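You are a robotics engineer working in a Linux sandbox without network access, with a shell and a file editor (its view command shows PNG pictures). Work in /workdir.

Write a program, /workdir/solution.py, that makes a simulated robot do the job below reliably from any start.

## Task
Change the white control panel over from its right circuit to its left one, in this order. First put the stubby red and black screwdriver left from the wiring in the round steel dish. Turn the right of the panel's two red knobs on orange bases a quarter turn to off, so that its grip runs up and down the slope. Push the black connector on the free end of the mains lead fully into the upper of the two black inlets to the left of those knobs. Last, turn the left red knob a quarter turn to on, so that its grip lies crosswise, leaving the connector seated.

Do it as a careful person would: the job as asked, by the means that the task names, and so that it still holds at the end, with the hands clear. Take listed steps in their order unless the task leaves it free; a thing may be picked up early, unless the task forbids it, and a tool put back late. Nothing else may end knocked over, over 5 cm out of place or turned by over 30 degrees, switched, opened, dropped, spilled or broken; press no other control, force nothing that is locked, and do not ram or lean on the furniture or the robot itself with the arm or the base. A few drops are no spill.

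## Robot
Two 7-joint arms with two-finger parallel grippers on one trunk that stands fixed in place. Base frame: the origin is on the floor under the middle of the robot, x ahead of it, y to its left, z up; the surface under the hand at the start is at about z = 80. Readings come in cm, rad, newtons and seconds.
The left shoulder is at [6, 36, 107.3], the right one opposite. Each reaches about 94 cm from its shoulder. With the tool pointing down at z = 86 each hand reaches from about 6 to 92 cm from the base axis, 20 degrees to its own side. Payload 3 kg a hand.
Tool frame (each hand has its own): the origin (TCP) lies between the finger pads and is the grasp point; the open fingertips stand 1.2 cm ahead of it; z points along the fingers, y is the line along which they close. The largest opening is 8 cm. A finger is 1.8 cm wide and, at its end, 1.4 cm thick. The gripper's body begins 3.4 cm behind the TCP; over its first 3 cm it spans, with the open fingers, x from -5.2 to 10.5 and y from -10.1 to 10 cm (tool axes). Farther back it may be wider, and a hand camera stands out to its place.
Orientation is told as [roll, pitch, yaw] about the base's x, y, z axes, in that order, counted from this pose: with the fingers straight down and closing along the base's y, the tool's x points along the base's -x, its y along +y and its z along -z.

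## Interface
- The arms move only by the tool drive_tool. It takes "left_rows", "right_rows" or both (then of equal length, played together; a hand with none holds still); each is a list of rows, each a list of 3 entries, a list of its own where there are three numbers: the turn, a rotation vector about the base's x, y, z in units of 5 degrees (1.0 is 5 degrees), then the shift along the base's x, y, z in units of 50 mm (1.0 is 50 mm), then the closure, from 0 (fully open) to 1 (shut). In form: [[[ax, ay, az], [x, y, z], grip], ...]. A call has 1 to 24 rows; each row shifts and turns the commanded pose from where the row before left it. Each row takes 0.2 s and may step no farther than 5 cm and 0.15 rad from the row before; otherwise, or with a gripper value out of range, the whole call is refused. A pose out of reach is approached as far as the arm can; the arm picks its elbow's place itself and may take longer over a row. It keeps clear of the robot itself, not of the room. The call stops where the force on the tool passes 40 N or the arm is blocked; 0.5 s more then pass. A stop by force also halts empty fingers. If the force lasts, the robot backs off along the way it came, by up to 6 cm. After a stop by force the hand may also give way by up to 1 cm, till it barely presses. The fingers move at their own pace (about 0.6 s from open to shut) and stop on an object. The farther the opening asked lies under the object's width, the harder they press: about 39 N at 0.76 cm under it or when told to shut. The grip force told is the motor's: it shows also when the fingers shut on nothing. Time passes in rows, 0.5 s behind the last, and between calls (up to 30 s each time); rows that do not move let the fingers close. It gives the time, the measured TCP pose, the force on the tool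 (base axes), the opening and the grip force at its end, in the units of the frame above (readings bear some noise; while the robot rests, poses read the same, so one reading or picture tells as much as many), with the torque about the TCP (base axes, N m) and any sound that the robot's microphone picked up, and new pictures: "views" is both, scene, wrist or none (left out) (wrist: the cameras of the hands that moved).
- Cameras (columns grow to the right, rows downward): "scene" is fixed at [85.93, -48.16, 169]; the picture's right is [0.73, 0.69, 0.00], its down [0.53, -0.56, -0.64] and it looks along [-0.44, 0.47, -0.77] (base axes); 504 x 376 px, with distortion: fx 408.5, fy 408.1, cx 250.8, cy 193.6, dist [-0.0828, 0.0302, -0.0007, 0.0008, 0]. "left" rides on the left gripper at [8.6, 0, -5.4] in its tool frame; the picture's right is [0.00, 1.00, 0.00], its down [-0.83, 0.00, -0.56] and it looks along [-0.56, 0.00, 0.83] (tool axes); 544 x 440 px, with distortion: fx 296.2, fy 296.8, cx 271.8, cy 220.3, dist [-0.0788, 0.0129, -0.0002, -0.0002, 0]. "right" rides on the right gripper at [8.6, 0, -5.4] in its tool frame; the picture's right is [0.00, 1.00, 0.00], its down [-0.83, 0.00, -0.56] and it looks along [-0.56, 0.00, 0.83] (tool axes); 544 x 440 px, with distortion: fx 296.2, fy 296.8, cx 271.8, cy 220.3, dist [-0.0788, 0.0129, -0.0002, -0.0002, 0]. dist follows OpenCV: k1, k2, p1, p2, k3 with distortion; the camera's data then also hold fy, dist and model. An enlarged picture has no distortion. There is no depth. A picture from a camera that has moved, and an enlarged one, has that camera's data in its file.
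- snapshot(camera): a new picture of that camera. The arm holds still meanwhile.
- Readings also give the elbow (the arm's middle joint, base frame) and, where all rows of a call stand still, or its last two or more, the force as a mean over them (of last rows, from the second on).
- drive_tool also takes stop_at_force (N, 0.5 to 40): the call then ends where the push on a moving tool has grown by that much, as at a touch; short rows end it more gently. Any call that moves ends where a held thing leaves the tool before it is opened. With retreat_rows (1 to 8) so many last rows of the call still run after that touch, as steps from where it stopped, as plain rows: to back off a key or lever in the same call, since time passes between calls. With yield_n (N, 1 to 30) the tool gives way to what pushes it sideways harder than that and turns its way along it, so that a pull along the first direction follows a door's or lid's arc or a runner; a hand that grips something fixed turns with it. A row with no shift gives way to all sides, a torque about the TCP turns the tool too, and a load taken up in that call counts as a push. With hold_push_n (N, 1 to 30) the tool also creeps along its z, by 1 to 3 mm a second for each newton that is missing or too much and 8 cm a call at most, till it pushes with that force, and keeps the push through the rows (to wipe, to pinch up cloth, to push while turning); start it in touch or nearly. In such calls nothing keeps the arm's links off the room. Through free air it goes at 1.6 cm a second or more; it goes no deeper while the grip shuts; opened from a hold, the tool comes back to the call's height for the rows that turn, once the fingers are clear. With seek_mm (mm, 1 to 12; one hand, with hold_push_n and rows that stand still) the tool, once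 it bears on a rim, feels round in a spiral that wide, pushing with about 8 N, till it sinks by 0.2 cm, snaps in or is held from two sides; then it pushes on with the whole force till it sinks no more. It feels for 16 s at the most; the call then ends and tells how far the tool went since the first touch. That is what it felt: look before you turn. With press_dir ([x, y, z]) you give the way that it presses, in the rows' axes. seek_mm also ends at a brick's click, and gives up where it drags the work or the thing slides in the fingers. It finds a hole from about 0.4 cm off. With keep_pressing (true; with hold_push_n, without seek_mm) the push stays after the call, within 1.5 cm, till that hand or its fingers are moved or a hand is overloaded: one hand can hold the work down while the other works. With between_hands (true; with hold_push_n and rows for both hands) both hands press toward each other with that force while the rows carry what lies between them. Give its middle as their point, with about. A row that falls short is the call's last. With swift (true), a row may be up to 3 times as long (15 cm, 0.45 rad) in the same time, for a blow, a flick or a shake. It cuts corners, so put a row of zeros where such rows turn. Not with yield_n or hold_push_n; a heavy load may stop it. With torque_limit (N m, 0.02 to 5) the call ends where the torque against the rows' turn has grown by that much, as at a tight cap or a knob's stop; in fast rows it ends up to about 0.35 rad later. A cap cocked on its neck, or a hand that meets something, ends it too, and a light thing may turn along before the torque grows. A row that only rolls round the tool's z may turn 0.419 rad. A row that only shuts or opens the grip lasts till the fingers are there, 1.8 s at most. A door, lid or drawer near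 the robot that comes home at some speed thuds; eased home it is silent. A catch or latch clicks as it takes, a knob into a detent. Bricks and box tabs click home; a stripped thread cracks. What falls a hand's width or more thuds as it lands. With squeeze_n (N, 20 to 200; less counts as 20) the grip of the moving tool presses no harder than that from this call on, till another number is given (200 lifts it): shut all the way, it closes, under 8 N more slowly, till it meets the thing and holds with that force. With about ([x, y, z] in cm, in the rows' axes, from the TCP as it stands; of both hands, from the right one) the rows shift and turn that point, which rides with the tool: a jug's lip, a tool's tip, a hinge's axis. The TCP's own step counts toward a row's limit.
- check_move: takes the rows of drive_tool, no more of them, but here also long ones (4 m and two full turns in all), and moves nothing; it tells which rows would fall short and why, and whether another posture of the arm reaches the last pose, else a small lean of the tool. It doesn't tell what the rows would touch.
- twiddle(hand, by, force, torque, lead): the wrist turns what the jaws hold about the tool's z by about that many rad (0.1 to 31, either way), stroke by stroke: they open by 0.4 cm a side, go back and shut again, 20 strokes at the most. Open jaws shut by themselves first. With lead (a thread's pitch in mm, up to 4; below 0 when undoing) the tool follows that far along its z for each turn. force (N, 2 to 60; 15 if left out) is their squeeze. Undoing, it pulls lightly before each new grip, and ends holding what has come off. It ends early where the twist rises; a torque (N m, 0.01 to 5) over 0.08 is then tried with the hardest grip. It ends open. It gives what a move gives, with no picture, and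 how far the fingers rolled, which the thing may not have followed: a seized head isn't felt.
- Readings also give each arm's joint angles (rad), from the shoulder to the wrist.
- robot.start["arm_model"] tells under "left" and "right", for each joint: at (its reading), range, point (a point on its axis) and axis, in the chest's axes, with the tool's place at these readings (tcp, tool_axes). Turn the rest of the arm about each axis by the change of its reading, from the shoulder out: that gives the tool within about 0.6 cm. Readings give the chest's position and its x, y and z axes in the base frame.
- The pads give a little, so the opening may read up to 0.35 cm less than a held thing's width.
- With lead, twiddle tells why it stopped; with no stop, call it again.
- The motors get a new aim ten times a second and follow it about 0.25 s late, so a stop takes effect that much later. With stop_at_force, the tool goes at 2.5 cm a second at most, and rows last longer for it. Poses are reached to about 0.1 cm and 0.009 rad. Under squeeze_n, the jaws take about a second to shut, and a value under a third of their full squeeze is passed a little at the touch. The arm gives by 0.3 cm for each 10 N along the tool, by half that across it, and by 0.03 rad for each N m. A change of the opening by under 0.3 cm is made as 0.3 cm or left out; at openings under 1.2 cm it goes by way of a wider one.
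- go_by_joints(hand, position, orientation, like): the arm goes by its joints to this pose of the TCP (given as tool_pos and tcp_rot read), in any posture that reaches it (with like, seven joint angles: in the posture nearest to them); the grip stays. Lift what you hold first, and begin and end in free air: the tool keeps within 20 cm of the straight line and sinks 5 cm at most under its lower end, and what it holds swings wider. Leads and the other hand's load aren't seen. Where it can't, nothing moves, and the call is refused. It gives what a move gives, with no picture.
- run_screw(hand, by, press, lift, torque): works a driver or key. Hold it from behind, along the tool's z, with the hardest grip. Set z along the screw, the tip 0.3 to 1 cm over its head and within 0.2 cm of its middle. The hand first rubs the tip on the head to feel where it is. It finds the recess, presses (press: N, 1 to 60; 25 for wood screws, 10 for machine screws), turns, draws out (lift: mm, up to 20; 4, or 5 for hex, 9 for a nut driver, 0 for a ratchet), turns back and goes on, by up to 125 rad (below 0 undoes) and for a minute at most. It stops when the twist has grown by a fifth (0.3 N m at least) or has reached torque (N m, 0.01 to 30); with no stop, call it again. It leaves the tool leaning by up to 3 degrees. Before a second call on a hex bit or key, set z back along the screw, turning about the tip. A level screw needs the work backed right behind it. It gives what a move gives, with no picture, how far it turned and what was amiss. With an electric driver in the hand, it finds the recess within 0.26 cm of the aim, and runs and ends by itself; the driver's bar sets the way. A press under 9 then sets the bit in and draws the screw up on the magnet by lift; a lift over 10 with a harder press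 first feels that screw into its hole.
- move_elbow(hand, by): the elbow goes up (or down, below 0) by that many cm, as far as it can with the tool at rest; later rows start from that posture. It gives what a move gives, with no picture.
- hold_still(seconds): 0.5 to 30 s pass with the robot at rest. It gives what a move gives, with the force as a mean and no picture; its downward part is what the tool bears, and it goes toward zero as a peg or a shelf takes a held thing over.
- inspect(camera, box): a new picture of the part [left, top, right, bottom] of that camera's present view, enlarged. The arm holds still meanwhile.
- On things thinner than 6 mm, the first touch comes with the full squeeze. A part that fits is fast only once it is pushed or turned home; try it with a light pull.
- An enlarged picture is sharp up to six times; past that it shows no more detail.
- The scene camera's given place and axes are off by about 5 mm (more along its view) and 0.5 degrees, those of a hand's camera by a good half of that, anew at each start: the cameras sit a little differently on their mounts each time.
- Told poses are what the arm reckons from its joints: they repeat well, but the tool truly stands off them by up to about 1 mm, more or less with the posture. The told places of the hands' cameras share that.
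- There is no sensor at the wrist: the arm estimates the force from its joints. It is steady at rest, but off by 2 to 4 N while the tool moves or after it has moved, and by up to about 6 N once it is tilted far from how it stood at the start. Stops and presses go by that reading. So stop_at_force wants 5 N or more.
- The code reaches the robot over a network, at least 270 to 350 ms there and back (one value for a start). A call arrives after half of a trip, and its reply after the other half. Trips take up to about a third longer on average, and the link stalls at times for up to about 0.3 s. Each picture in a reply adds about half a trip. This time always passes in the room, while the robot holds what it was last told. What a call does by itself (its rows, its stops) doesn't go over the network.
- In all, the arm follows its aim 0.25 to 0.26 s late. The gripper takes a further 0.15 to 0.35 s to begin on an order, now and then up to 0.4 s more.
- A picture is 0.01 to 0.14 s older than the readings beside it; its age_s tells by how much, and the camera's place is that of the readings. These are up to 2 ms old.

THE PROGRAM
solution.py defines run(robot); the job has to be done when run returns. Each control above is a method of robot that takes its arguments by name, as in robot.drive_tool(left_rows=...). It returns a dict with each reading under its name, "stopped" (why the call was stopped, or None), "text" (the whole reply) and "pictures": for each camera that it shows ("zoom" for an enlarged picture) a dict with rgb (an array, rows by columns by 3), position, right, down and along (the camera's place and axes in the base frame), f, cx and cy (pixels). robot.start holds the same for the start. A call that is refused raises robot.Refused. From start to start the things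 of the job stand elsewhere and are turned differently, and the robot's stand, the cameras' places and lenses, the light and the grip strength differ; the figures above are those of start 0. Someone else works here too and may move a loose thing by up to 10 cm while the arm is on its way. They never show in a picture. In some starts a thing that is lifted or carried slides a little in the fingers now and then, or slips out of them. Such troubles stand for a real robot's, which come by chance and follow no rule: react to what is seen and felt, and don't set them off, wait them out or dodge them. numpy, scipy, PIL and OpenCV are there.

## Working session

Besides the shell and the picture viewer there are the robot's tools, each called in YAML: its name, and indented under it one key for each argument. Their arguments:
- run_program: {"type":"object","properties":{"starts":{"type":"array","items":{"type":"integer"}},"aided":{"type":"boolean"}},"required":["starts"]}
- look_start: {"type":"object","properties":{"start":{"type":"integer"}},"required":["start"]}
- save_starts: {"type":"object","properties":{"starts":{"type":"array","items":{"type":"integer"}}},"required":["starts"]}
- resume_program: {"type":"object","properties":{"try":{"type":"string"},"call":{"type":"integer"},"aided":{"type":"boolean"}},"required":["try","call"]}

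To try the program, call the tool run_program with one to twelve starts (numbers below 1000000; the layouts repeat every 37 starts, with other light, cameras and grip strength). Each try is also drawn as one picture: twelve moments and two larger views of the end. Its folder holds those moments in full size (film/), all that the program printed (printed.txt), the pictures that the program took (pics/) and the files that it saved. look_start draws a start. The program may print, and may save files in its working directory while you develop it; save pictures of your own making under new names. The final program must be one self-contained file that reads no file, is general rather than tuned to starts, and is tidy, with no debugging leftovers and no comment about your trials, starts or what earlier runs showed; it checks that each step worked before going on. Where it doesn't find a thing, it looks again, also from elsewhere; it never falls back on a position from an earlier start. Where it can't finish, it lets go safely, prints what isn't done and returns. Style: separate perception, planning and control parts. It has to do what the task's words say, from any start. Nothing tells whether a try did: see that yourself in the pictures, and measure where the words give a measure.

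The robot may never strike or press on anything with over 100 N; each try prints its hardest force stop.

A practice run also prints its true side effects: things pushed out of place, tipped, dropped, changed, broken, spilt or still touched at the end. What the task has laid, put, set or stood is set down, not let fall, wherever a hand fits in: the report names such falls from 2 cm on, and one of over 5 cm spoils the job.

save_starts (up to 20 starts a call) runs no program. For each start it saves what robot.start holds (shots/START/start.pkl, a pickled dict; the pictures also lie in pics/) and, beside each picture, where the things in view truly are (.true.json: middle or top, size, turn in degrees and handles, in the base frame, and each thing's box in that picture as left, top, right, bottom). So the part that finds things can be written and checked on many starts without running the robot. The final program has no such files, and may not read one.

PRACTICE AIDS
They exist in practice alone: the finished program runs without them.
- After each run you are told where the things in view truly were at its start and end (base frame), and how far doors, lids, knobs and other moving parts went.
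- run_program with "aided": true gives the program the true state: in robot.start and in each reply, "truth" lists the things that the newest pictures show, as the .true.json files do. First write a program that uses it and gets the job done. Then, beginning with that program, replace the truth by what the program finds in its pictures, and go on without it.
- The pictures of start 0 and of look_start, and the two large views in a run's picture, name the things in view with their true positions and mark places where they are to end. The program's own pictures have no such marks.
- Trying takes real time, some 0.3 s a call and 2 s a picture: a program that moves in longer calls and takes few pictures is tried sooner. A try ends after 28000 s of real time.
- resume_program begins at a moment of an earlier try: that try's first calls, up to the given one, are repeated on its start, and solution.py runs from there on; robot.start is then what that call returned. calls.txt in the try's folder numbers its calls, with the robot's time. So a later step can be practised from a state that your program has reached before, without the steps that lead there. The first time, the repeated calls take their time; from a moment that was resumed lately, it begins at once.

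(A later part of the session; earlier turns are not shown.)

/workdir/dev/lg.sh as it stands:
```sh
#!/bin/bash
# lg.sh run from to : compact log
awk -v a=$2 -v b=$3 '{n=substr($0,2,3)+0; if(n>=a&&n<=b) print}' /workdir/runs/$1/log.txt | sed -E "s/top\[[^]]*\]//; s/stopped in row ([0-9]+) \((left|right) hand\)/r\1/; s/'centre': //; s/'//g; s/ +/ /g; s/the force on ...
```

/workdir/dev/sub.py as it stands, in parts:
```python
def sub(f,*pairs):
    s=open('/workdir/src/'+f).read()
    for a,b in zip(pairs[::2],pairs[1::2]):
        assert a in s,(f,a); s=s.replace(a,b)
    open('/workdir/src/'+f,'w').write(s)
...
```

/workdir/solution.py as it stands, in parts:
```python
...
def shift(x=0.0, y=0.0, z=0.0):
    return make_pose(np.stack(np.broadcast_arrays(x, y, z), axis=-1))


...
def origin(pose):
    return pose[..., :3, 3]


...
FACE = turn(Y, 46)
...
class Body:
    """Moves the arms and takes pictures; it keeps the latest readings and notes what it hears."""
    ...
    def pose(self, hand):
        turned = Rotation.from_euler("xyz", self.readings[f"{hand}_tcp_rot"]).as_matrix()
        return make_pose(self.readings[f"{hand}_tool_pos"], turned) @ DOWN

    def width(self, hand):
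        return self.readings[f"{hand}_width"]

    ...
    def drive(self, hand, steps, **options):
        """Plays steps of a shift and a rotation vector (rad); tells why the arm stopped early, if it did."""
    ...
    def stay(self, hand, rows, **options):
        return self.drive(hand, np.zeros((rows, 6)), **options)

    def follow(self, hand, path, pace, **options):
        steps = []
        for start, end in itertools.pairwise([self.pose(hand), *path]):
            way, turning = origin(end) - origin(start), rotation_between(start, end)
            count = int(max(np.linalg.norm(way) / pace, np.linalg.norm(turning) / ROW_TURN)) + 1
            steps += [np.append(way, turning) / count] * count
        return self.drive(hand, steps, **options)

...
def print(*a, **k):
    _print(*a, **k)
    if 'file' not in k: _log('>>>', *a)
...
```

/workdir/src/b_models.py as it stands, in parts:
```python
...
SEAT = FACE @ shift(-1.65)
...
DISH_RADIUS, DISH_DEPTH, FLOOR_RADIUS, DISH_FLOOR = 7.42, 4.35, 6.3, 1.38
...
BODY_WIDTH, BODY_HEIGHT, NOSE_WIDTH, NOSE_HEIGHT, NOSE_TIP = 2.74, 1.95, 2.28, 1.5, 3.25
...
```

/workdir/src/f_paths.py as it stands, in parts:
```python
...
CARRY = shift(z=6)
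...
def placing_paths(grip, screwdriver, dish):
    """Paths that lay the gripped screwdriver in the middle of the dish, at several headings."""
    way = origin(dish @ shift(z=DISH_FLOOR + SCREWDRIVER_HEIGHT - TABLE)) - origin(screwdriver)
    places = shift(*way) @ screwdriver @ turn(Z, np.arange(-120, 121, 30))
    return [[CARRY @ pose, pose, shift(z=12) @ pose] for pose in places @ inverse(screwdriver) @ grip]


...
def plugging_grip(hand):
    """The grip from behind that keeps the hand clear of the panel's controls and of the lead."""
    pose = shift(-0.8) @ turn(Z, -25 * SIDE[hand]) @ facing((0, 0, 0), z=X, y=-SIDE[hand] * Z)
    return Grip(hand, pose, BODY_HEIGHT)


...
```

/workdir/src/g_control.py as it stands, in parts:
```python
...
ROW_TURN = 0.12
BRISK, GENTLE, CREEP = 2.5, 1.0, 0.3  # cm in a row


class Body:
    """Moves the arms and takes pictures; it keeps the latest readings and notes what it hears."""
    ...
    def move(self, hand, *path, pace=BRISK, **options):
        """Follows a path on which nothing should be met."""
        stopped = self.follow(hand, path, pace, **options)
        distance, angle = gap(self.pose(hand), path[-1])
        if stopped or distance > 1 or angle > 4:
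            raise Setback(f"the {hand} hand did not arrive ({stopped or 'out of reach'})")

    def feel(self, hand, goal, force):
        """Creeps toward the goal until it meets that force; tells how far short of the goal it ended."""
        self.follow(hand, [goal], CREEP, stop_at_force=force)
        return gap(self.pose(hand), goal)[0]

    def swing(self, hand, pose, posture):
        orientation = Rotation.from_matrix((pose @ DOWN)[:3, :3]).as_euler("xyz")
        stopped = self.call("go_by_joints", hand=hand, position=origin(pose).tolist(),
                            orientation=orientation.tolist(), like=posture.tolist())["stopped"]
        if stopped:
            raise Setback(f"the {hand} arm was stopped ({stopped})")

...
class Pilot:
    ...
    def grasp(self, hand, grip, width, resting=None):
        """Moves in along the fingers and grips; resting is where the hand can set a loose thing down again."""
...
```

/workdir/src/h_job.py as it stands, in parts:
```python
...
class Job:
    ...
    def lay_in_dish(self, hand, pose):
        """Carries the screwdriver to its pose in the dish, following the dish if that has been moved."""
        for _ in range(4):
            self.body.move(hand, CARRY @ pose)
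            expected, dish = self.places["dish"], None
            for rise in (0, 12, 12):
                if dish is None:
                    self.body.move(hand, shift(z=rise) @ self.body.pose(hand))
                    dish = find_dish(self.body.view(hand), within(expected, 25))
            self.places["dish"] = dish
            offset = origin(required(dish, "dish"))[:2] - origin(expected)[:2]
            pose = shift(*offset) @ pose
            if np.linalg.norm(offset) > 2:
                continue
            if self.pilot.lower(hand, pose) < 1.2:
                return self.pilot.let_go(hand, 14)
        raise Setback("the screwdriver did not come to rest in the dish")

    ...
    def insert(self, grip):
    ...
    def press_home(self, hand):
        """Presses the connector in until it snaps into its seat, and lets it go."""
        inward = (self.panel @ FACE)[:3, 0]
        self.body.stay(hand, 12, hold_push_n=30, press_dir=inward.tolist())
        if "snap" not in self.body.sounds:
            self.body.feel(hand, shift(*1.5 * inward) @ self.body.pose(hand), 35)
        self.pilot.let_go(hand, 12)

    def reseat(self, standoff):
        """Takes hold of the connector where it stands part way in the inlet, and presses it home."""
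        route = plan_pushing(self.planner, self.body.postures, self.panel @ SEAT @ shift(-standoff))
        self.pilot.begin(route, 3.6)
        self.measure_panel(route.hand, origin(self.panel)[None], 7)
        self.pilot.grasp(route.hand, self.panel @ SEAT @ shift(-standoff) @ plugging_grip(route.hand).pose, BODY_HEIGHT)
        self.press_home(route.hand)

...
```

```bash
cd /workdir && for s in 5 16 3 14 0 30; do echo "== $s"; grep -n -E "^\[.*(insert|press_home)" runs/019_start$s/log.txt | tail -7 | sed -E "s/stopped in row ([0-9]+) \((left|right) hand\)/r\1/; s/ +/ /g" | cut -c1-200; done; dev/lg.sh 019_start30 6 36
```

```text
== 5
79:[ 71 145.9] insert drive r [ 78.43 4.79 103.71] F [0.4 0.2 1. ] T0.07 w 1.94 
80:[ 72 147.0] insert drive r [ 78.6 4.78 103.56] F [-0.2 0.3 0.6] T0.30 w 1.94 
81:[ 73 149.3] insert drive r stop_at_force=12 [ 79.75 4.92 102.45] F [-6. -1.7 3.9] T0.23 w 1.94 
82:[ 74 152.6] press_home drive r hold_push_n=30 [ 79.92 4.98 102.3 ] F [-27.3 -7.6 14.2] T0.21 w 1.94 grip 41
83:[ 75 153.9] press_home drive r stop_at_force=35 [ 79.92 4.95 102.21] F [-5.7 -3.5 2.4] T0.14 w 1.94 STOP r3: the force on the tool passed its limit ['heard: snap', 'stops so far: 1, the hardest at 
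84:[ 76 156.0] press_home drive r [ 79.92 4.93 102.22] F [ 0. -1.5 0.9] T0.18 w 3.44 ['stops so far: 1, the hardest at 45 N'] 
85:[ 77 158.7] press_home drive r [ 72.58 -0.16 109.92] F [1.2 0.7 1. ] T0.08 w 3.44 ['stops so far: 1, the hardest at 45 N'] 
== 16
87:[ 78 163.2] insert drive r [ 88.49 -15.23 103.89] F [-1. -1.7 -1.8] T0.25 w 1.95 
88:[ 79 164.3] insert drive r [ 88.64 -15.3 103.57] F [-0.7 -1.3 -2.7] T0.36 w 1.95 
89:[ 80 166.1] insert drive r stop_at_force=12 [ 89.35 -15.25 102.83] F [ 7.4 0.8 -5.7] T0.33 w 1.95 STOP r5: the force on the tool changed by as muc 
90:[ 81 169.5] insert drive r hold_push_n=18 seek_mm=5 [ 90. -15.15 102.35] F [-9.1 -1.7 0.2] T0.26 w 1.95 STOP r3: it sank and bears again, or is held fro ['the right tool went since the first touch:
91:[ 82 172.8] press_home drive r hold_push_n=30 [ 90.07 -15.14 102.21] F [-32. -4.5 8.2] T0.59 w 1.95 ['heard: snap'] ('HEARD', 'snap') grip 44
92:[ 83 175.7] press_home drive r [ 90.05 -15.16 102.2 ] F [-3. -2.1 -1.1] T0.20 w 3.45 
93:[ 84 178.4] press_home drive r [ 83.53 -20.29 109.46] F [-2.5 -1.4 -2.6] T0.32 w 3.45 
== 3
80:[ 71 149.6] insert drive r [ 83.33 9.82 103.8 ] F [ 0.2 0.9 -1. ] T0.06 w 1.94 
81:[ 72 150.7] insert drive r [ 83.56 9.82 103.78] F [ 0.1 2.1 -1.8] T0.16 w 1.94 
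82:[ 73 152.3] insert drive r stop_at_force=12 [ 83.75 9.86 103.46] F [-1.2 1.4 -0.7] T0.14 w 1.94 STOP r4: the force on the tool changed by as muc 
83:[ 74 157.7] insert drive r hold_push_n=18 seek_mm=5 [ 84.81 9.96 102.34] F [-6.5 -0.7 1.5] T0.20 w 1.94 STOP r3: it sank and bears again, or is held fro ['the right tool went since the first touch:
84:[ 75 159.6] press_home drive r hold_push_n=30 [ 84.87 9.93 102.23] F [-7.8 -3.3 -1.1] T0.27 w 1.94 STOP r5: the force on the tool passed its limit ['heard: snap', 'stops so far: 1, the hardest at 4
85:[ 76 161.4] press_home drive r [ 84.87 9.91 102.23] F [-0.7 0.4 -1.4] T0.13 w 3.46 ['stops so far: 1, the hardest at 42 N'] 
86:[ 77 164.1] press_home drive r [ 77.64 4.81 110.05] F [-1. 1.3 0.1] T0.12 w 3.46 ['stops so far: 1, the hardest at 42 N'] 
== 14
76:[ 68 141.9] insert drive r [ 71.81 -0.18 105.36] F [ 2.9 -2.8 0.9] T0.44 w 1.94 
79:[ 71 145.0] insert drive r [ 73.48 -0.26 103.67] F [ 1.9 -1.8 0.8] T0.34 w 1.94 
80:[ 72 146.1] insert drive r [ 73.56 -0.26 103.56] F [ 1.3 -2. -0.1] T0.25 w 1.94 
81:[ 73 148.5] insert drive r stop_at_force=12 [ 74.8 -0.13 102.4 ] F [-4.8 -3.2 5.7] T0.15 w 1.94 
82:[ 74 151.9] press_home drive r hold_push_n=30 [ 75.05 -0.12 102.15] F [-24.8 -7.6 16.4] T0.28 w 1.94 ['heard: snap'] ('HEARD', 'snap') grip 35
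83:[ 75 154.4] press_home drive r [ 75.04 -0.12 102.16] F [-0.2 -2.3 0.6] T0.20 w 3.46 
84:[ 76 157.2] press_home drive r [ 68.32 -5.41 108.77] F [-0.2 -3.1 0.3] T0.24 w 3.46 
== 0
79:[ 70 145.6] insert drive r [ 73.41 -5.2 103.7 ] F [-0.4 -1.4 1. ] T0.19 w 1.95 
80:[ 71 146.7] insert drive r [ 73.65 -5.18 103.48] F [-0.4 -1. 1.7] T0.18 w 1.95 
81:[ 72 149.0] insert drive r stop_at_force=12 [ 74.84 -5.11 102.25] F [-5.8 0.4 4.9] T0.13 w 1.95 
82:[ 73 152.3] press_home drive r hold_push_n=30 [ 74.95 -5.05 102.19] F [-26.1 -2.9 15.6] T0.21 w 1.95 grip 39
83:[ 74 153.8] press_home drive r stop_at_force=35 [ 74.96 -5.05 102.09] F [-4.7 -1.2 2.1] T0.18 w 1.95 STOP r4: the force on the tool passed its limit ['heard: snap', 'stops so far: 1, the hardest at
84:[ 75 155.8] press_home drive r [ 74.97 -5.06 102.09] F [ 0.3 -2.2 0.9] T0.25 w 3.43 ['stops so far: 1, the hardest at 45 N'] 
85:[ 76 158.5] press_home drive r [ 67.63 -10.17 109.73] F [-0.2 -0.5 1.9] T0.10 w 3.43 ['stops so far: 1, the hardest at 45 N'] 
== 30
97:[ 85 181.6] insert drive r [ 78.39 -5.14 103.84] F [1.6 0.2 1.9] T0.08 w 1.96 
98:[ 86 182.7] insert drive r [ 78.42 -5.15 103.6 ] F [1.5 0.7 1.3] T0.11 w 1.96 
99:[ 87 185.1] insert drive r stop_at_force=12 [ 79.75 -5.02 102.4 ] F [-3.8 0.3 5.5] T0.04 w 1.94 
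100:[ 88 188.3] press_home drive r hold_push_n=30 [ 79.87 -4.98 102.32] F [-26. -4.2 15.9] T0.15 w 1.94 grip 38
101:[ 89 189.8] press_home drive r stop_at_force=35 [ 79.89 -5.02 102.21] F [-3.3 -1.5 3. ] T0.13 w 1.94 STOP r3: the force on the tool passed its limit ['heard: snap', 'stops so far: 1, the hardest a
102:[ 90 191.8] press_home drive r [ 79.88 -5.03 102.22] F [ 1.5 -0.1 2.3] T0.13 w 3.44 ['stops so far: 1, the hardest at 43 N'] 
103:[ 91 194.2] press_home drive r [ 72.59 -10.24 109.91] F [1. 1.2 1.3] T0.18 w 3.44 ['stops so far: 1, the hardest at 43 N'] 
[ 6 15.9] stow_screwdriver go_by l [ 42.26 -9.99 101.88] F [-0.3 -0.8 -0.4] T0.17 w 8.0 
[ 7 17.6] stow_screwdriver drive l [ 42.27 -9.98 101.89] F [-0.2 -0.8 -0.5] T0.17 w 5.6 
[ 8 19.4] stow_screwdriver drive l [ 42.36 -10.03 89.9 ] F [-1. 0.1 0.2] T0.34 w 5.6 
[ 9 19.4] find_screwdriver [40.35 -8.31 81.67] h138.7 p0.1 [[(0.77, 82), (0.32, 94)]] {[40.3, -8.2, 81.6], yaw: 139.0, tilt: 0} err [ 0.05 -0.11 0.07]
[ 10 21.5] stow_screwdriver drive l [ 42.34 -10.07 85.97] F [-1.7 0.6 0.9] T0.26 w 5.6 
[ 11 25.1] stow_screwdriver drive l stop_at_force=9 [ 42.38 -10.04 81.89] F [-0.4 0. 1.6] T0.09 w 5.6 
[ 12 27.2] stow_screwdriver drive l [ 42.37 -10.02 81.86] F [0. 0. 1.3] T0.13 w 3.52 
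[ 13 29.4] stow_screwdriver drive l [ 42.32 -10.07 87.84] F [-1.1 -2.2 -0.4] T0.19 w 3.52 
[ 14 31.5] lay_in_dish drive l [ 39.76 -18.9 88.36] F [-0.3 0.4 0. ] T0.12 w 0.0 STOP r7: the held thing left the tool; the comman 
[ 14 31.5] >>> Setback: what the left hand held slipped out
[ 15 33.0] persist drive l [ 39.76 -18.91 88.37] F [-0.2 0.3 -0.1] T0.09 w 0.0 
[ 16 34.7] persist drive l [ 39.76 -18.91 88.37] F [-0.2 0.2 -0.1] T0.09 w 1.5 
[ 17 36.4] persist drive l [ 39.71 -18.95 94.4 ] F [-0.5 0.6 -1. ] T0.10 w 1.5 
[ 18 39.6] persist go_by l [ 33.97 57.07 124.02] F [-1.7 -0.7 0.3] T0.34 w 1.5 
[ 19 41.4] look go_by r [ 38.33 -37.71 108.63] F [ 1. -2.7 0.8] T0.27 w 8.0 
[ 20 41.4] find_screwdriver [ 34.21 -13.3 81.65] h-174.0 p0.1 [[(0.82, 38), (0.56, 39)]] {[34.4, -12.7, 81.4], yaw: 175.0, tilt: 100} err [-0.19 -0.6 0.25]
[ 20 41.4] find_dish [ 34.32 -37.71 80. ] h0.0 p-0.0 [] {[34.5, -37.7, 82.1], yaw: 83.0, tilt: 0} err [-0.18 -0.01 -2.1 ]
[ 20 41.4] screwdriver_is_in False [] {[34.4, -12.7, 81.4], yaw: 175.0, tilt: 100}
[ 21 46.9] stow_screwdriver go_by r [ 33.93 -57.05 124.03] F [ 0. -1.4 0.9] T0.33 w 8.0 
[ 22 50.2] stow_screwdriver go_by l [ 36.79 -13.08 101.92] F [-0.3 -0.3 0.3] T0.16 w 1.5 
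[ 23 52.1] stow_screwdriver drive l [ 36.84 -13.03 101.92] F [-0.1 -0.3 0.3] T0.15 w 5.6 
[ 24 53.9] stow_screwdriver drive l [ 36.89 -13.06 89.85] F [-1.2 -0.6 0.9] T0.41 w 5.6 
[ 25 53.9] find_screwdriver [ 34.25 -13.11 81.62] h-178.7 p-0.0 [[(0.83, 81), (0.8, 81)]] {[34.4, -12.7, 81.4], yaw: 175.0, tilt: 100} err [-0.15 -0.41 0.22]
[ 26 56.1] stow_screwdriver drive l [ 36.97 -13.05 86.01] F [-1.4 -0.5 -0.4] T0.11 w 5.6 
[ 27 59.8] stow_screwdriver drive l stop_at_force=9 [ 37.03 -13.05 81.86] F [-0.1 -0.7 -0.5] T0.16 w 5.6 
[ 28 62.1] stow_screwdriver drive l [ 37.02 -13.04 81.87] F [-0.2 -0.7 -0.6] T0.16 w 3.12 
[ 29 64.3] stow_screwdriver drive l [ 36.88 -13.06 87.91] F [-0.8 -1.2 -1.4] T0.23 w 3.12 
[ 30 68.1] lay_in_dish drive l [ 34.12 -34.97 89.35] F [ 0. 0.5 -1.2] T0.08 w 3.12 
[ 31 69.1] lay_in_dish drive l [ 34.1 -34.96 89.35] F [-0.1 0.3 -1. ] T0.05 w 3.12 
[ 32 69.1] find_dish [ 34.52 -37.97 80. ] h0.0 p-0.0 [] {[34.5, -37.7, 82.1], yaw: 83.0, tilt: 0} err [ 0.02 -0.27 -2.1 ]
[ 33 71.6] lay_in_dish drive l [ 34.26 -35.34 86.79] F [-0.5 -0.5 -0.4] T0.12 w 3.12 
[ 34 75.3] lay_in_dish drive l stop_at_force=8 [ 34.28 -35.39 83.27] F [-0.6 -0.6 -0.5] T0.30 w 3.12 STOP r14: the force on the tool changed by as muc 
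[ 35 77.0] lay_in_dish drive l [ 34.27 -35.38 83.27] F [-1. -0.3 -0.5] T0.28 w 4.6 
[ 36 79.9] lay_in_dish drive l [ 34.23 -35.45 97.28] F [-1.4 -0.1 0.3] T0.19 w 4.6 
```

```bash
cd /workdir && ls dev; cat build.sh; cat dev/sub.py; sed -n 70,78p runs/019_start5/calls.txt | cut -c1-200
```

```text
base.py
common.py
confit.py
e1.py
e2.py
e3.py
e4.py
e5.py
e6.py
e7.py
e8.py
e9.py
kin.py
lg.sh
lib.py
load.py
mont.py
padfit.py
padfit2.py
panelfit.py
panelfit2.py
panelfit3.py
rect.py
show.py
sub.py
t1.py
t10.py
t11.py
t12.py
t13.py
t14.py
t2.py
t3.py
t4.py
t5.py
t6.py
t7.py
t8.py
t9.py
tail.py
v1.py
#!/bin/bash
# ./build.sh dev|final
cd /workdir
cat src/[a-y]_*.py > solution.py
if [ "$1" = dev ]; then
python - <<'P' >> solution.py
import re
names=re.findall(r'^def (\w+)\(',open('/workdir/src/d_finders.py').read(),re.M)
print('\nWATCHED =',[n for n in names if n not in ('within','before','lying_ways','ring_scores')])
P
cat dev/tail.py >> solution.py
fi
python -m py_compile solution.py && wc -l solution.py
def sub(f,*pairs):
    s=open('/workdir/src/'+f).read()
    for a,b in zip(pairs[::2],pairs[1::2]):
        assert a in s,(f,a); s=s.replace(a,b)
    open('/workdir/src/'+f,'w').write(s)
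def swap(f,a,b,new):
    s=open('/workdir/src/'+f).read(); i=s.index(a); j=s.index(b,i) if b else len(s)
    open('/workdir/src/'+f,'w').write(s[:i]+new+s[j:])
70 144.1 s inspect
71 145.9 s drive_tool
72 147.0 s drive_tool
73 149.3 s drive_tool
74 152.6 s drive_tool
75 153.9 s drive_tool
76 156.0 s drive_tool
77 158.7 s drive_tool
78 161.9 s go_by_joints
```

```bash
cd /workdir && cat src/[a-g]_*.py > solution.py && cat >> solution.py <<'P'

def run(robot):
    np.set_printoptions(suppress=True, precision=2, linewidth=200)
    body = Body(robot); hand = "right"; body.closure[hand] = 1.0
    inward = FACE[:3, 0]
    p0 = origin(body.pose(hand))
    def rep(tag):
        F = np.array(body.readings["right_ft_force"])
        print(tag, 'in %.2f' % ((origin(body.pose(hand)) - p0) @ inward), 'F', F, 'axial %.1f' % -(F @ inward), body.readings["stopped"], body.sounds, 'w', body.width(hand))
    body.follow(hand, [shift(*2.0 * inward) @ body.pose(hand)], 0.09, stop_at_force=28); rep('slow 28')
    body.stay(hand, 3); rep('stay')
    if 'snap' not in body.sounds:
        body.follow(hand, [shift(*2.0 * inward) @ body.pose(hand)], 0.09, stop_at_force=33); rep('slow 33')
        body.stay(hand, 3); rep('stay')
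P
```

```text
(no output)
```

resume_program:
  try: "019_start5"
  call: 73

```text
start 5: the program ran to its end; ended at 161 s after 4 calls; force stops 1, the hardest at 43 N; side effects: lead connector is still touched; lead cord is still touched; picture: runs/020_start5/film.png
truly, at the start (base frame, cm): stubby screwdriver middle [44.9, 5.1, 81.6], turned -43.0 degrees; steel parts dish middle [29.4, 1.1, 82.1], turned -89.0 degrees; right isolator knob middle [79.1, -12.6, 100.6], turned to 90.0 degrees (shut 0.0, open 90.0); mains lead connector middle [52.8, 34.4, 81.0], turned 0.0 degrees; upper power inlet middle [82.4, 5.1, 99.6], turned -90.0 degrees; left isolator knob middle [79.0, -4.3, 100.6], turned to 0.0 degrees (shut 0.0, open 90.0); fifth selector knob middle [85.0, -13.2, 105.3], turned to 0.0 degrees (shut 0.0, open 45.0); fourth selector knob middle [85.0, -6.5, 105.3], turned to 0.0 degrees (shut 0.0, open 45.0); steel armature plate middle [73.6, -5.1, 92.0], turned -90.0 degrees; earth leakage switch middle [90.2, -7.5, 109.5], turned to -0.0 degrees (shut 0.0, open 76.0); third selector knob middle [85.0, 0.2, 105.3], turned to 0.0 degrees (shut 0.0, open 45.0); twelfth breaker switch middle [90.2, -5.4, 109.5], turned to -0.0 degrees (shut 0.0, open 76.0); eleventh breaker switch middle [90.2, -3.6, 109.5], turned to -0.0 degrees (shut 0.0, open 76.0); orange earth leakage test button middle [92.8, -7.4, 111.6], slid to -0.0 (shut 0.0, open 0.2); supply changeover knob middle [81.0, -22.1, 90.5], turned to -45.0 degrees (shut -45.0, open 45.0); tenth breaker switch middle [90.2, -1.8, 109.5], turned to -0.0 degrees (shut 0.0, open 76.0)
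truly, at the end (base frame, cm): stubby screwdriver middle [29.4, 1.3, 83.0], turned -73.0 degrees; steel parts dish middle [29.4, 1.1, 82.1], turned -89.0 degrees; right isolator knob middle [79.1, -12.6, 100.6], turned to -0.0 degrees (shut 0.0, open 90.0); mains lead connector middle [80.5, 5.1, 101.5], turned -90.0 degrees; upper power inlet middle [82.4, 5.1, 99.6], turned -90.0 degrees; left isolator knob middle [79.0, -4.3, 100.6], turned to 0.0 degrees (shut 0.0, open 90.0); second selector knob middle [85.0, 6.9, 105.3], turned to 0.0 degrees (shut 0.0, open 45.0); third selector knob middle [85.0, 0.2, 105.3], turned to 0.0 degrees (shut 0.0, open 45.0); first selector knob middle [85.0, 13.6, 105.3], turned to 0.0 degrees (shut 0.0, open 45.0); sixth breaker switch middle [90.2, 5.4, 109.5], turned to -0.0 degrees (shut 0.0, open 76.0); seventh breaker switch middle [90.2, 3.6, 109.5], turned to -0.0 degrees (shut 0.0, open 76.0); fifth breaker switch middle [90.2, 7.2, 109.5], turned to -0.0 degrees (shut 0.0, open 76.0); fourth selector knob middle [85.0, -6.5, 105.3], turned to 0.0 degrees (shut 0.0, open 45.0); eighth breaker switch middle [90.2, 1.8, 109.5], turned to -0.0 degrees (shut 0.0, open 76.0); fourth breaker switch middle [90.2, 9.0, 109.5], turned to -0.0 degrees (shut 0.0, open 76.0); ninth breaker switch middle [90.2, 0.0, 109.5], turned to -0.0 degrees (shut 0.0, open 76.0)
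truly, parts that move: right isolator knob turns from 0 (shut) to 90 (open) degrees: 90 at the start, -0 to 90 on the way, -0 at the end; left isolator knob turns from 0 (shut) to 90 (open) degrees: 0 at the start, 0 to 0 on the way, 0 at the end; fifth selector knob turns from 0 (shut) to 45 (open) degrees: 0 at the start, 0 to 0 on the way, 0 at the end; fourth selector knob turns from 0 (shut) to 45 (open) degrees: 0 at the start, 0 to 0 on the way, 0 at the end; earth leakage switch turns from 0 (shut) to 76 (open) degrees: -0 at the start, -0 to -0 on the way, -0 at the end; third selector knob turns from 0 (shut) to 45 (open) degrees: 0 at the start, 0 to 0 on the way, 0 at the end; twelfth breaker switch turns from 0 (shut) to 76 (open) degrees: -0 at the start, -0 to -0 on the way, -0 at the end; eleventh breaker switch turns from 0 (shut) to 76 (open) degrees: -0 at the start, -0 to -0 on the way, -0 at the end
slow 28 in 0.18 F [-6.5 -3.1  1.2] axial 5.4 stopped in row 18 (right hand): the force on the tool changed by as much as was asked; the commanded pose now lies on the row's line, as far along as the tool got  w 1.94
stay in 0.18 F [-7.  -2.9  1.4] axial 5.9 None  w 1.94
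slow 33 in 0.30 F [-7.  -3.   1.7] axial 6.1 stopped in row 18 (right hand): the force on the tool passed its limit at 43 N (the readings are from after the stop); the commanded pose is now the measured one snap w 1.94
stay in 0.30 F [-5.8 -2.4  1.2] axial 4.9 None snap w 1.94
```

```bash
cd /workdir && cat src/[a-g]_*.py > solution.py && cat >> solution.py <<'P'

def run(robot):
    np.set_printoptions(suppress=True, precision=2, linewidth=200)
    body = Body(robot); hand = "right"; body.closure[hand] = 1.0
    inward = FACE[:3, 0]
    p0 = origin(body.pose(hand))
    def rep(tag):
        F = np.array(body.readings["right_ft_force"])
        print(tag, 'in', FACE[:3,:3].T @ (origin(body.pose(hand)) - p0), 'F', FACE[:3,:3].T @ F, 'T', np.array(body.readings["right_ft_torque"]), (body.readings["stopped"] or '')[:70], body.sounds)
    for i in range(14):
        st = body.drive(hand, [np.append(0.1 * inward, [0,0,0])] + [np.zeros(6)] * 3); rep(i)
        if st or 'snap' in body.sounds: break
P
```

```text
(no output)
```

resume_program:
  try: "019_start5"
  call: 73

```text
start 5: the program ran to its end; ended at 171 s after 13 calls; force stops 0; side effects: lead connector is still touched; lead cord is still touched; picture: runs/021_start5/film.png
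truly, at the start (base frame, cm): stubby screwdriver middle [44.9, 5.1, 81.6], turned -43.0 degrees; steel parts dish middle [29.4, 1.1, 82.1], turned -89.0 degrees; right isolator knob middle [79.1, -12.6, 100.6], turned to 90.0 degrees (shut 0.0, open 90.0); mains lead connector middle [52.8, 34.4, 81.0], turned 0.0 degrees; upper power inlet middle [82.4, 5.1, 99.6], turned -90.0 degrees; left isolator knob middle [79.0, -4.3, 100.6], turned to 0.0 degrees (shut 0.0, open 90.0); fifth selector knob middle [85.0, -13.2, 105.3], turned to 0.0 degrees (shut 0.0, open 45.0); fourth selector knob middle [85.0, -6.5, 105.3], turned to 0.0 degrees (shut 0.0, open 45.0); steel armature plate middle [73.6, -5.1, 92.0], turned -90.0 degrees; earth leakage switch middle [90.2, -7.5, 109.5], turned to -0.0 degrees (shut 0.0, open 76.0); third selector knob middle [85.0, 0.2, 105.3], turned to 0.0 degrees (shut 0.0, open 45.0); twelfth breaker switch middle [90.2, -5.4, 109.5], turned to -0.0 degrees (shut 0.0, open 76.0); eleventh breaker switch middle [90.2, -3.6, 109.5], turned to -0.0 degrees (shut 0.0, open 76.0); orange earth leakage test button middle [92.8, -7.4, 111.6], slid to -0.0 (shut 0.0, open 0.2); supply changeover knob middle [81.0, -22.1, 90.5], turned to -45.0 degrees (shut -45.0, open 45.0); tenth breaker switch middle [90.2, -1.8, 109.5], turned to -0.0 degrees (shut 0.0, open 76.0)
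truly, at the end (base frame, cm): stubby screwdriver middle [29.4, 1.3, 83.0], turned -73.0 degrees; steel parts dish middle [29.4, 1.1, 82.1], turned -89.0 degrees; mains lead connector middle [80.5, 5.1, 101.5], turned -90.0 degrees; upper power inlet middle [82.4, 5.1, 99.6], turned -90.0 degrees; second selector knob middle [85.0, 6.9, 105.3], turned to 0.0 degrees (shut 0.0, open 45.0); third selector knob middle [85.0, 0.2, 105.3], turned to 0.0 degrees (shut 0.0, open 45.0); first selector knob middle [85.0, 13.6, 105.3], turned to 0.0 degrees (shut 0.0, open 45.0); sixth breaker switch middle [90.2, 5.4, 109.5], turned to -0.0 degrees (shut 0.0, open 76.0); seventh breaker switch middle [90.2, 3.6, 109.5], turned to -0.0 degrees (shut 0.0, open 76.0); fifth breaker switch middle [90.2, 7.2, 109.5], turned to -0.0 degrees (shut 0.0, open 76.0); fourth selector knob middle [85.0, -6.5, 105.3], turned to 0.0 degrees (shut 0.0, open 45.0); eighth breaker switch middle [90.2, 1.8, 109.5], turned to -0.0 degrees (shut 0.0, open 76.0); fourth breaker switch middle [90.2, 9.0, 109.5], turned to -0.0 degrees (shut 0.0, open 76.0); ninth breaker switch middle [90.2, 0.0, 109.5], turned to -0.0 degrees (shut 0.0, open 76.0); third breaker switch middle [90.2, 10.8, 109.5], turned to -0.0 degrees (shut 0.0, open 76.0); tenth breaker switch middle [90.2, -1.8, 109.5], turned to -0.0 degrees (shut 0.0, open 76.0)
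truly, parts that move: right isolator knob turns from 0 (shut) to 90 (open) degrees: 90 at the start, 90 to 90 on the way, 90 at the end; left isolator knob turns from 0 (shut) to 90 (open) degrees: 0 at the start, 0 to 0 on the way, 0 at the end; fifth selector knob turns from 0 (shut) to 45 (open) degrees: 0 at the start, 0 to 0 on the way, 0 at the end; fourth selector knob turns from 0 (shut) to 45 (open) degrees: 0 at the start, 0 to 0 on the way, 0 at the end; earth leakage switch turns from 0 (shut) to 76 (open) degrees: -0 at the start, -0 to -0 on the way, -0 at the end; third selector knob turns from 0 (shut) to 45 (open) degrees: 0 at the start, 0 to 0 on the way, 0 at the end; twelfth breaker switch turns from 0 (shut) to 76 (open) degrees: -0 at the start, -0 to -0 on the way, -0 at the end; eleventh breaker switch turns from 0 (shut) to 76 (open) degrees: -0 at the start, -0 to -0 on the way, -0 at the end
0 in [ 0.07 -0.02  0.02] F [-7.87 -2.3  -2.97] T [ 0.11 -0.01  0.14]  
1 in [ 0.17 -0.01  0.02] F [-8.25 -2.1  -1.49] T [0.13 0.01 0.23]  
2 in [0.18 0.   0.02] F [-10.29  -2.7   -2.3 ] T [0.12 0.03 0.23]  
3 in [0.18 0.   0.03] F [-11.82  -2.5   -3.6 ] T [0.12 0.06 0.22]  
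4 in [0.18 0.01 0.03] F [-14.35  -4.4   -4.49] T [0.1  0.05 0.21]  
5 in [0.19 0.01 0.04] F [-17.09  -4.3   -5.18] T [0.1  0.09 0.2 ]  
6 in [0.19 0.01 0.04] F [-16.95  -4.2   -5.18] T [0.09 0.08 0.21]  
7 in [0.2  0.01 0.05] F [-19.56  -4.3   -5.86] T [0.1  0.1  0.23]  
8 in [0.2  0.02 0.05] F [-22.3   -6.    -6.68] T [0.06 0.09 0.21]  
9 in [0.2  0.02 0.05] F [-23.76  -5.9   -8.19] T [0.07 0.1  0.2 ]  
10 in [0.2  0.05 0.05] F [-27.9   -7.6  -10.18] T [0.05 0.13 0.17]  
11 in [0.2  0.05 0.05] F [-28.9   -7.8   -9.63] T [0.04 0.14 0.19]  
12 in [ 0.3   0.   -0.02] F [-29.5   -8.1  -11.41] T [0.11 0.02 0.18]  snap
```

```bash
cd /workdir && cat src/[a-g]_*.py > solution.py && cat >> solution.py <<'P'

def run(robot):
    np.set_printoptions(suppress=True, precision=2, linewidth=200)
    body = Body(robot); hand = "right"; body.closure[hand] = 1.0
    inward = FACE[:3, 0]
    p0 = origin(body.pose(hand))
    def rep(tag):
        F = np.array(body.readings["right_ft_force"])
        print(tag, 'in', FACE[:3,:3].T @ (origin(body.pose(hand)) - p0), 'F', FACE[:3,:3].T @ F, 'T', np.array(body.readings["right_ft_torque"]), (body.readings["stopped"] or '')[:70], body.sounds)
    for i in range(14):
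        F = np.array(body.readings["right_ft_force"])
        step = 0.15 * inward + 0.02 * (F - (F @ inward) * inward)
        st = body.drive(hand, [np.append(step, [0,0,0])] + [np.zeros(6)] * 2); rep(i)
        if st or 'snap' in body.sounds: break
P
```

```text
(no output)
```

resume_program:
  try: "019_start5"
  call: 73

```text
start 5: the program ran to its end; ended at 166 s after 11 calls; force stops 0; side effects: lead connector is still touched; lead cord is still touched; picture: runs/022_start5/film.png
truly, at the start (base frame, cm): stubby screwdriver middle [44.9, 5.1, 81.6], turned -43.0 degrees; steel parts dish middle [29.4, 1.1, 82.1], turned -89.0 degrees; right isolator knob middle [79.1, -12.6, 100.6], turned to 90.0 degrees (shut 0.0, open 90.0); mains lead connector middle [52.8, 34.4, 81.0], turned 0.0 degrees; upper power inlet middle [82.4, 5.1, 99.6], turned -90.0 degrees; left isolator knob middle [79.0, -4.3, 100.6], turned to 0.0 degrees (shut 0.0, open 90.0); fifth selector knob middle [85.0, -13.2, 105.3], turned to 0.0 degrees (shut 0.0, open 45.0); fourth selector knob middle [85.0, -6.5, 105.3], turned to 0.0 degrees (shut 0.0, open 45.0); steel armature plate middle [73.6, -5.1, 92.0], turned -90.0 degrees; earth leakage switch middle [90.2, -7.5, 109.5], turned to -0.0 degrees (shut 0.0, open 76.0); third selector knob middle [85.0, 0.2, 105.3], turned to 0.0 degrees (shut 0.0, open 45.0); twelfth breaker switch middle [90.2, -5.4, 109.5], turned to -0.0 degrees (shut 0.0, open 76.0); eleventh breaker switch middle [90.2, -3.6, 109.5], turned to -0.0 degrees (shut 0.0, open 76.0); orange earth leakage test button middle [92.8, -7.4, 111.6], slid to -0.0 (shut 0.0, open 0.2); supply changeover knob middle [81.0, -22.1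, 90.5], turned to -45.0 degrees (shut -45.0, open 45.0); tenth breaker switch middle [90.2, -1.8, 109.5], turned to -0.0 degrees (shut 0.0, open 76.0)
truly, at the end (base frame, cm): stubby screwdriver middle [29.4, 1.3, 83.0], turned -73.0 degrees; steel parts dish middle [29.4, 1.1, 82.1], turned -89.0 degrees; mains lead connector middle [80.5, 5.1, 101.5], turned -90.0 degrees; upper power inlet middle [82.4, 5.1, 99.6], turned -90.0 degrees; second selector knob middle [85.0, 6.9, 105.3], turned to 0.0 degrees (shut 0.0, open 45.0); third selector knob middle [85.0, 0.2, 105.3], turned to 0.0 degrees (shut 0.0, open 45.0); first selector knob middle [85.0, 13.6, 105.3], turned to 0.0 degrees (shut 0.0, open 45.0); sixth breaker switch middle [90.2, 5.4, 109.5], turned to -0.0 degrees (shut 0.0, open 76.0); seventh breaker switch middle [90.2, 3.6, 109.5], turned to -0.0 degrees (shut 0.0, open 76.0); fifth breaker switch middle [90.2, 7.2, 109.5], turned to -0.0 degrees (shut 0.0, open 76.0); fourth selector knob middle [85.0, -6.5, 105.3], turned to 0.0 degrees (shut 0.0, open 45.0); eighth breaker switch middle [90.2, 1.8, 109.5], turned to -0.0 degrees (shut 0.0, open 76.0); fourth breaker switch middle [90.2, 9.0, 109.5], turned to -0.0 degrees (shut 0.0, open 76.0); ninth breaker switch middle [90.2, 0.0, 109.5], turned to -0.0 degrees (shut 0.0, open 76.0); third breaker switch middle [90.2, 10.8, 109.5], turned to -0.0 degrees (shut 0.0, open 76.0); tenth breaker switch middle [90.2, -1.8, 109.5], turned to -0.0 degrees (shut 0.0, open 76.0)
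truly, parts that move: right isolator knob turns from 0 (shut) to 90 (open) degrees: 90 at the start, 90 to 90 on the way, 90 at the end; left isolator knob turns from 0 (shut) to 90 (open) degrees: 0 at the start, 0 to 0 on the way, 0 at the end; fifth selector knob turns from 0 (shut) to 45 (open) degrees: 0 at the start, 0 to 0 on the way, 0 at the end; fourth selector knob turns from 0 (shut) to 45 (open) degrees: 0 at the start, 0 to 0 on the way, 0 at the end; earth leakage switch turns from 0 (shut) to 76 (open) degrees: -0 at the start, -0 to -0 on the way, -0 at the end; third selector knob turns from 0 (shut) to 45 (open) degrees: 0 at the start, 0 to 0 on the way, 0 at the end; twelfth breaker switch turns from 0 (shut) to 76 (open) degrees: -0 at the start, -0 to -0 on the way, -0 at the end; eleventh breaker switch turns from 0 (shut) to 76 (open) degrees: -0 at the start, -0 to -0 on the way, -0 at the end
0 in [ 0.12 -0.02  0.01] F [-8.32 -1.8  -1.7 ] T [ 0.08 -0.01  0.14]  
1 in [ 0.16 -0.06 -0.  ] F [-9.81 -0.9  -1.37] T [ 0.1  -0.03  0.22]  
2 in [ 0.18 -0.04  0.01] F [-13.24  -2.1   -3.06] T [0.07 0.05 0.19]  
3 in [ 0.18 -0.04  0.  ] F [-14.14  -0.6   -0.11] T [0.09 0.02 0.24]  
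4 in [ 0.19 -0.04  0.01] F [-18.06  -2.1   -2.44] T [0.05 0.05 0.19]  
5 in [ 0.19 -0.04 -0.  ] F [-20.6   -2.    -3.05] T [0.06 0.05 0.19]  
6 in [ 0.19 -0.04 -0.  ] F [-24.07  -1.8   -2.9 ] T [0.05 0.05 0.2 ]  
7 in [ 0.21 -0.04 -0.  ] F [-25.07  -1.9   -2.06] T [0.06 0.05 0.2 ]  
8 in [ 0.21 -0.05 -0.  ] F [-28.61  -2.    -1.84] T [0.08 0.04 0.22]  
9 in [ 0.21 -0.05 -0.01] F [-31.15  -1.6   -2.45] T [0.07 0.01 0.22]  
10 in [ 0.3   0.   -0.02] F [-31.27  -1.1   -3.3 ] T [0.1  0.   0.04]  snap
```

```bash
cd /workdir && python - <<'P'
import sys; sys.path.insert(0,'dev')
from sub import *
sub('g_control.py',
'''    def swing(self, hand, pose, posture):''',
'''    def press(self, hand, direction, limit):
        """Presses ever harder, giving way sideways, until something snaps in or the limit is reached; then eases."""
        aim = origin(self.pose(hand))
        for _ in range(20):
            force = np.array(self.readings[f"{hand}_ft_force"])
            if "snap" in self.sounds or -force @ direction > limit:
                break
            step = PRESS_STEP * direction + SIDEWAYS_GIVE * (force - (force @ direction) * direction)
            if self.drive(hand, np.pad([step], ((0, 2), (0, 3)))):
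                return
            aim = aim + step
        self.drive(hand, np.pad([origin(self.pose(hand)) - aim], ((0, 0), (0, 3))))

    def swing(self, hand, pose, posture):''',
'''BRISK, GENTLE, CREEP = 2.5, 1.0, 0.3  # cm in a row
''','''BRISK, GENTLE, CREEP = 2.5, 1.0, 0.3  # cm in a row
PRESS_STEP = 0.2
SIDEWAYS_GIVE = 0.02  # cm for each newton
''')
sub('h_job.py',
'''        inward = (self.panel @ FACE)[:3, 0]
        self.body.stay(hand, 12, hold_push_n=30, press_dir=inward.tolist())
        if "snap" not in self.body.sounds:
            self.body.feel(hand, shift(*1.5 * inward) @ self.body.pose(hand), 35)
''','''        self.body.press(hand, (self.panel @ FACE)[:3, 0], 38)
''',
'''        self.pilot.grasp(route.hand, self.panel @ SEAT @ shift(-standoff) @ plugging_grip(route.hand).pose, BODY_HEIGHT)
''','''        connector = self.panel @ SEAT @ shift(-standoff)
        self.pilot.grasp(route.hand, connector @ plugging_grip(route.hand).pose, BODY_HEIGHT)
        self.body.sounds = ""
''',
'''            self.body.move(hand, CARRY @ pose)
            expected''','''            self.body.move(hand, shift(z=-DISH_FLOOR) @ CARRY @ pose)
            expected''')
sub('f_paths.py','[[CARRY @ pose, pose, shift(z=12) @ pose]','[[shift(z=-DISH_FLOOR) @ CARRY @ pose, pose, shift(z=12) @ pose]')
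P
./build.sh dev
```

```text
1472 solution.py
```

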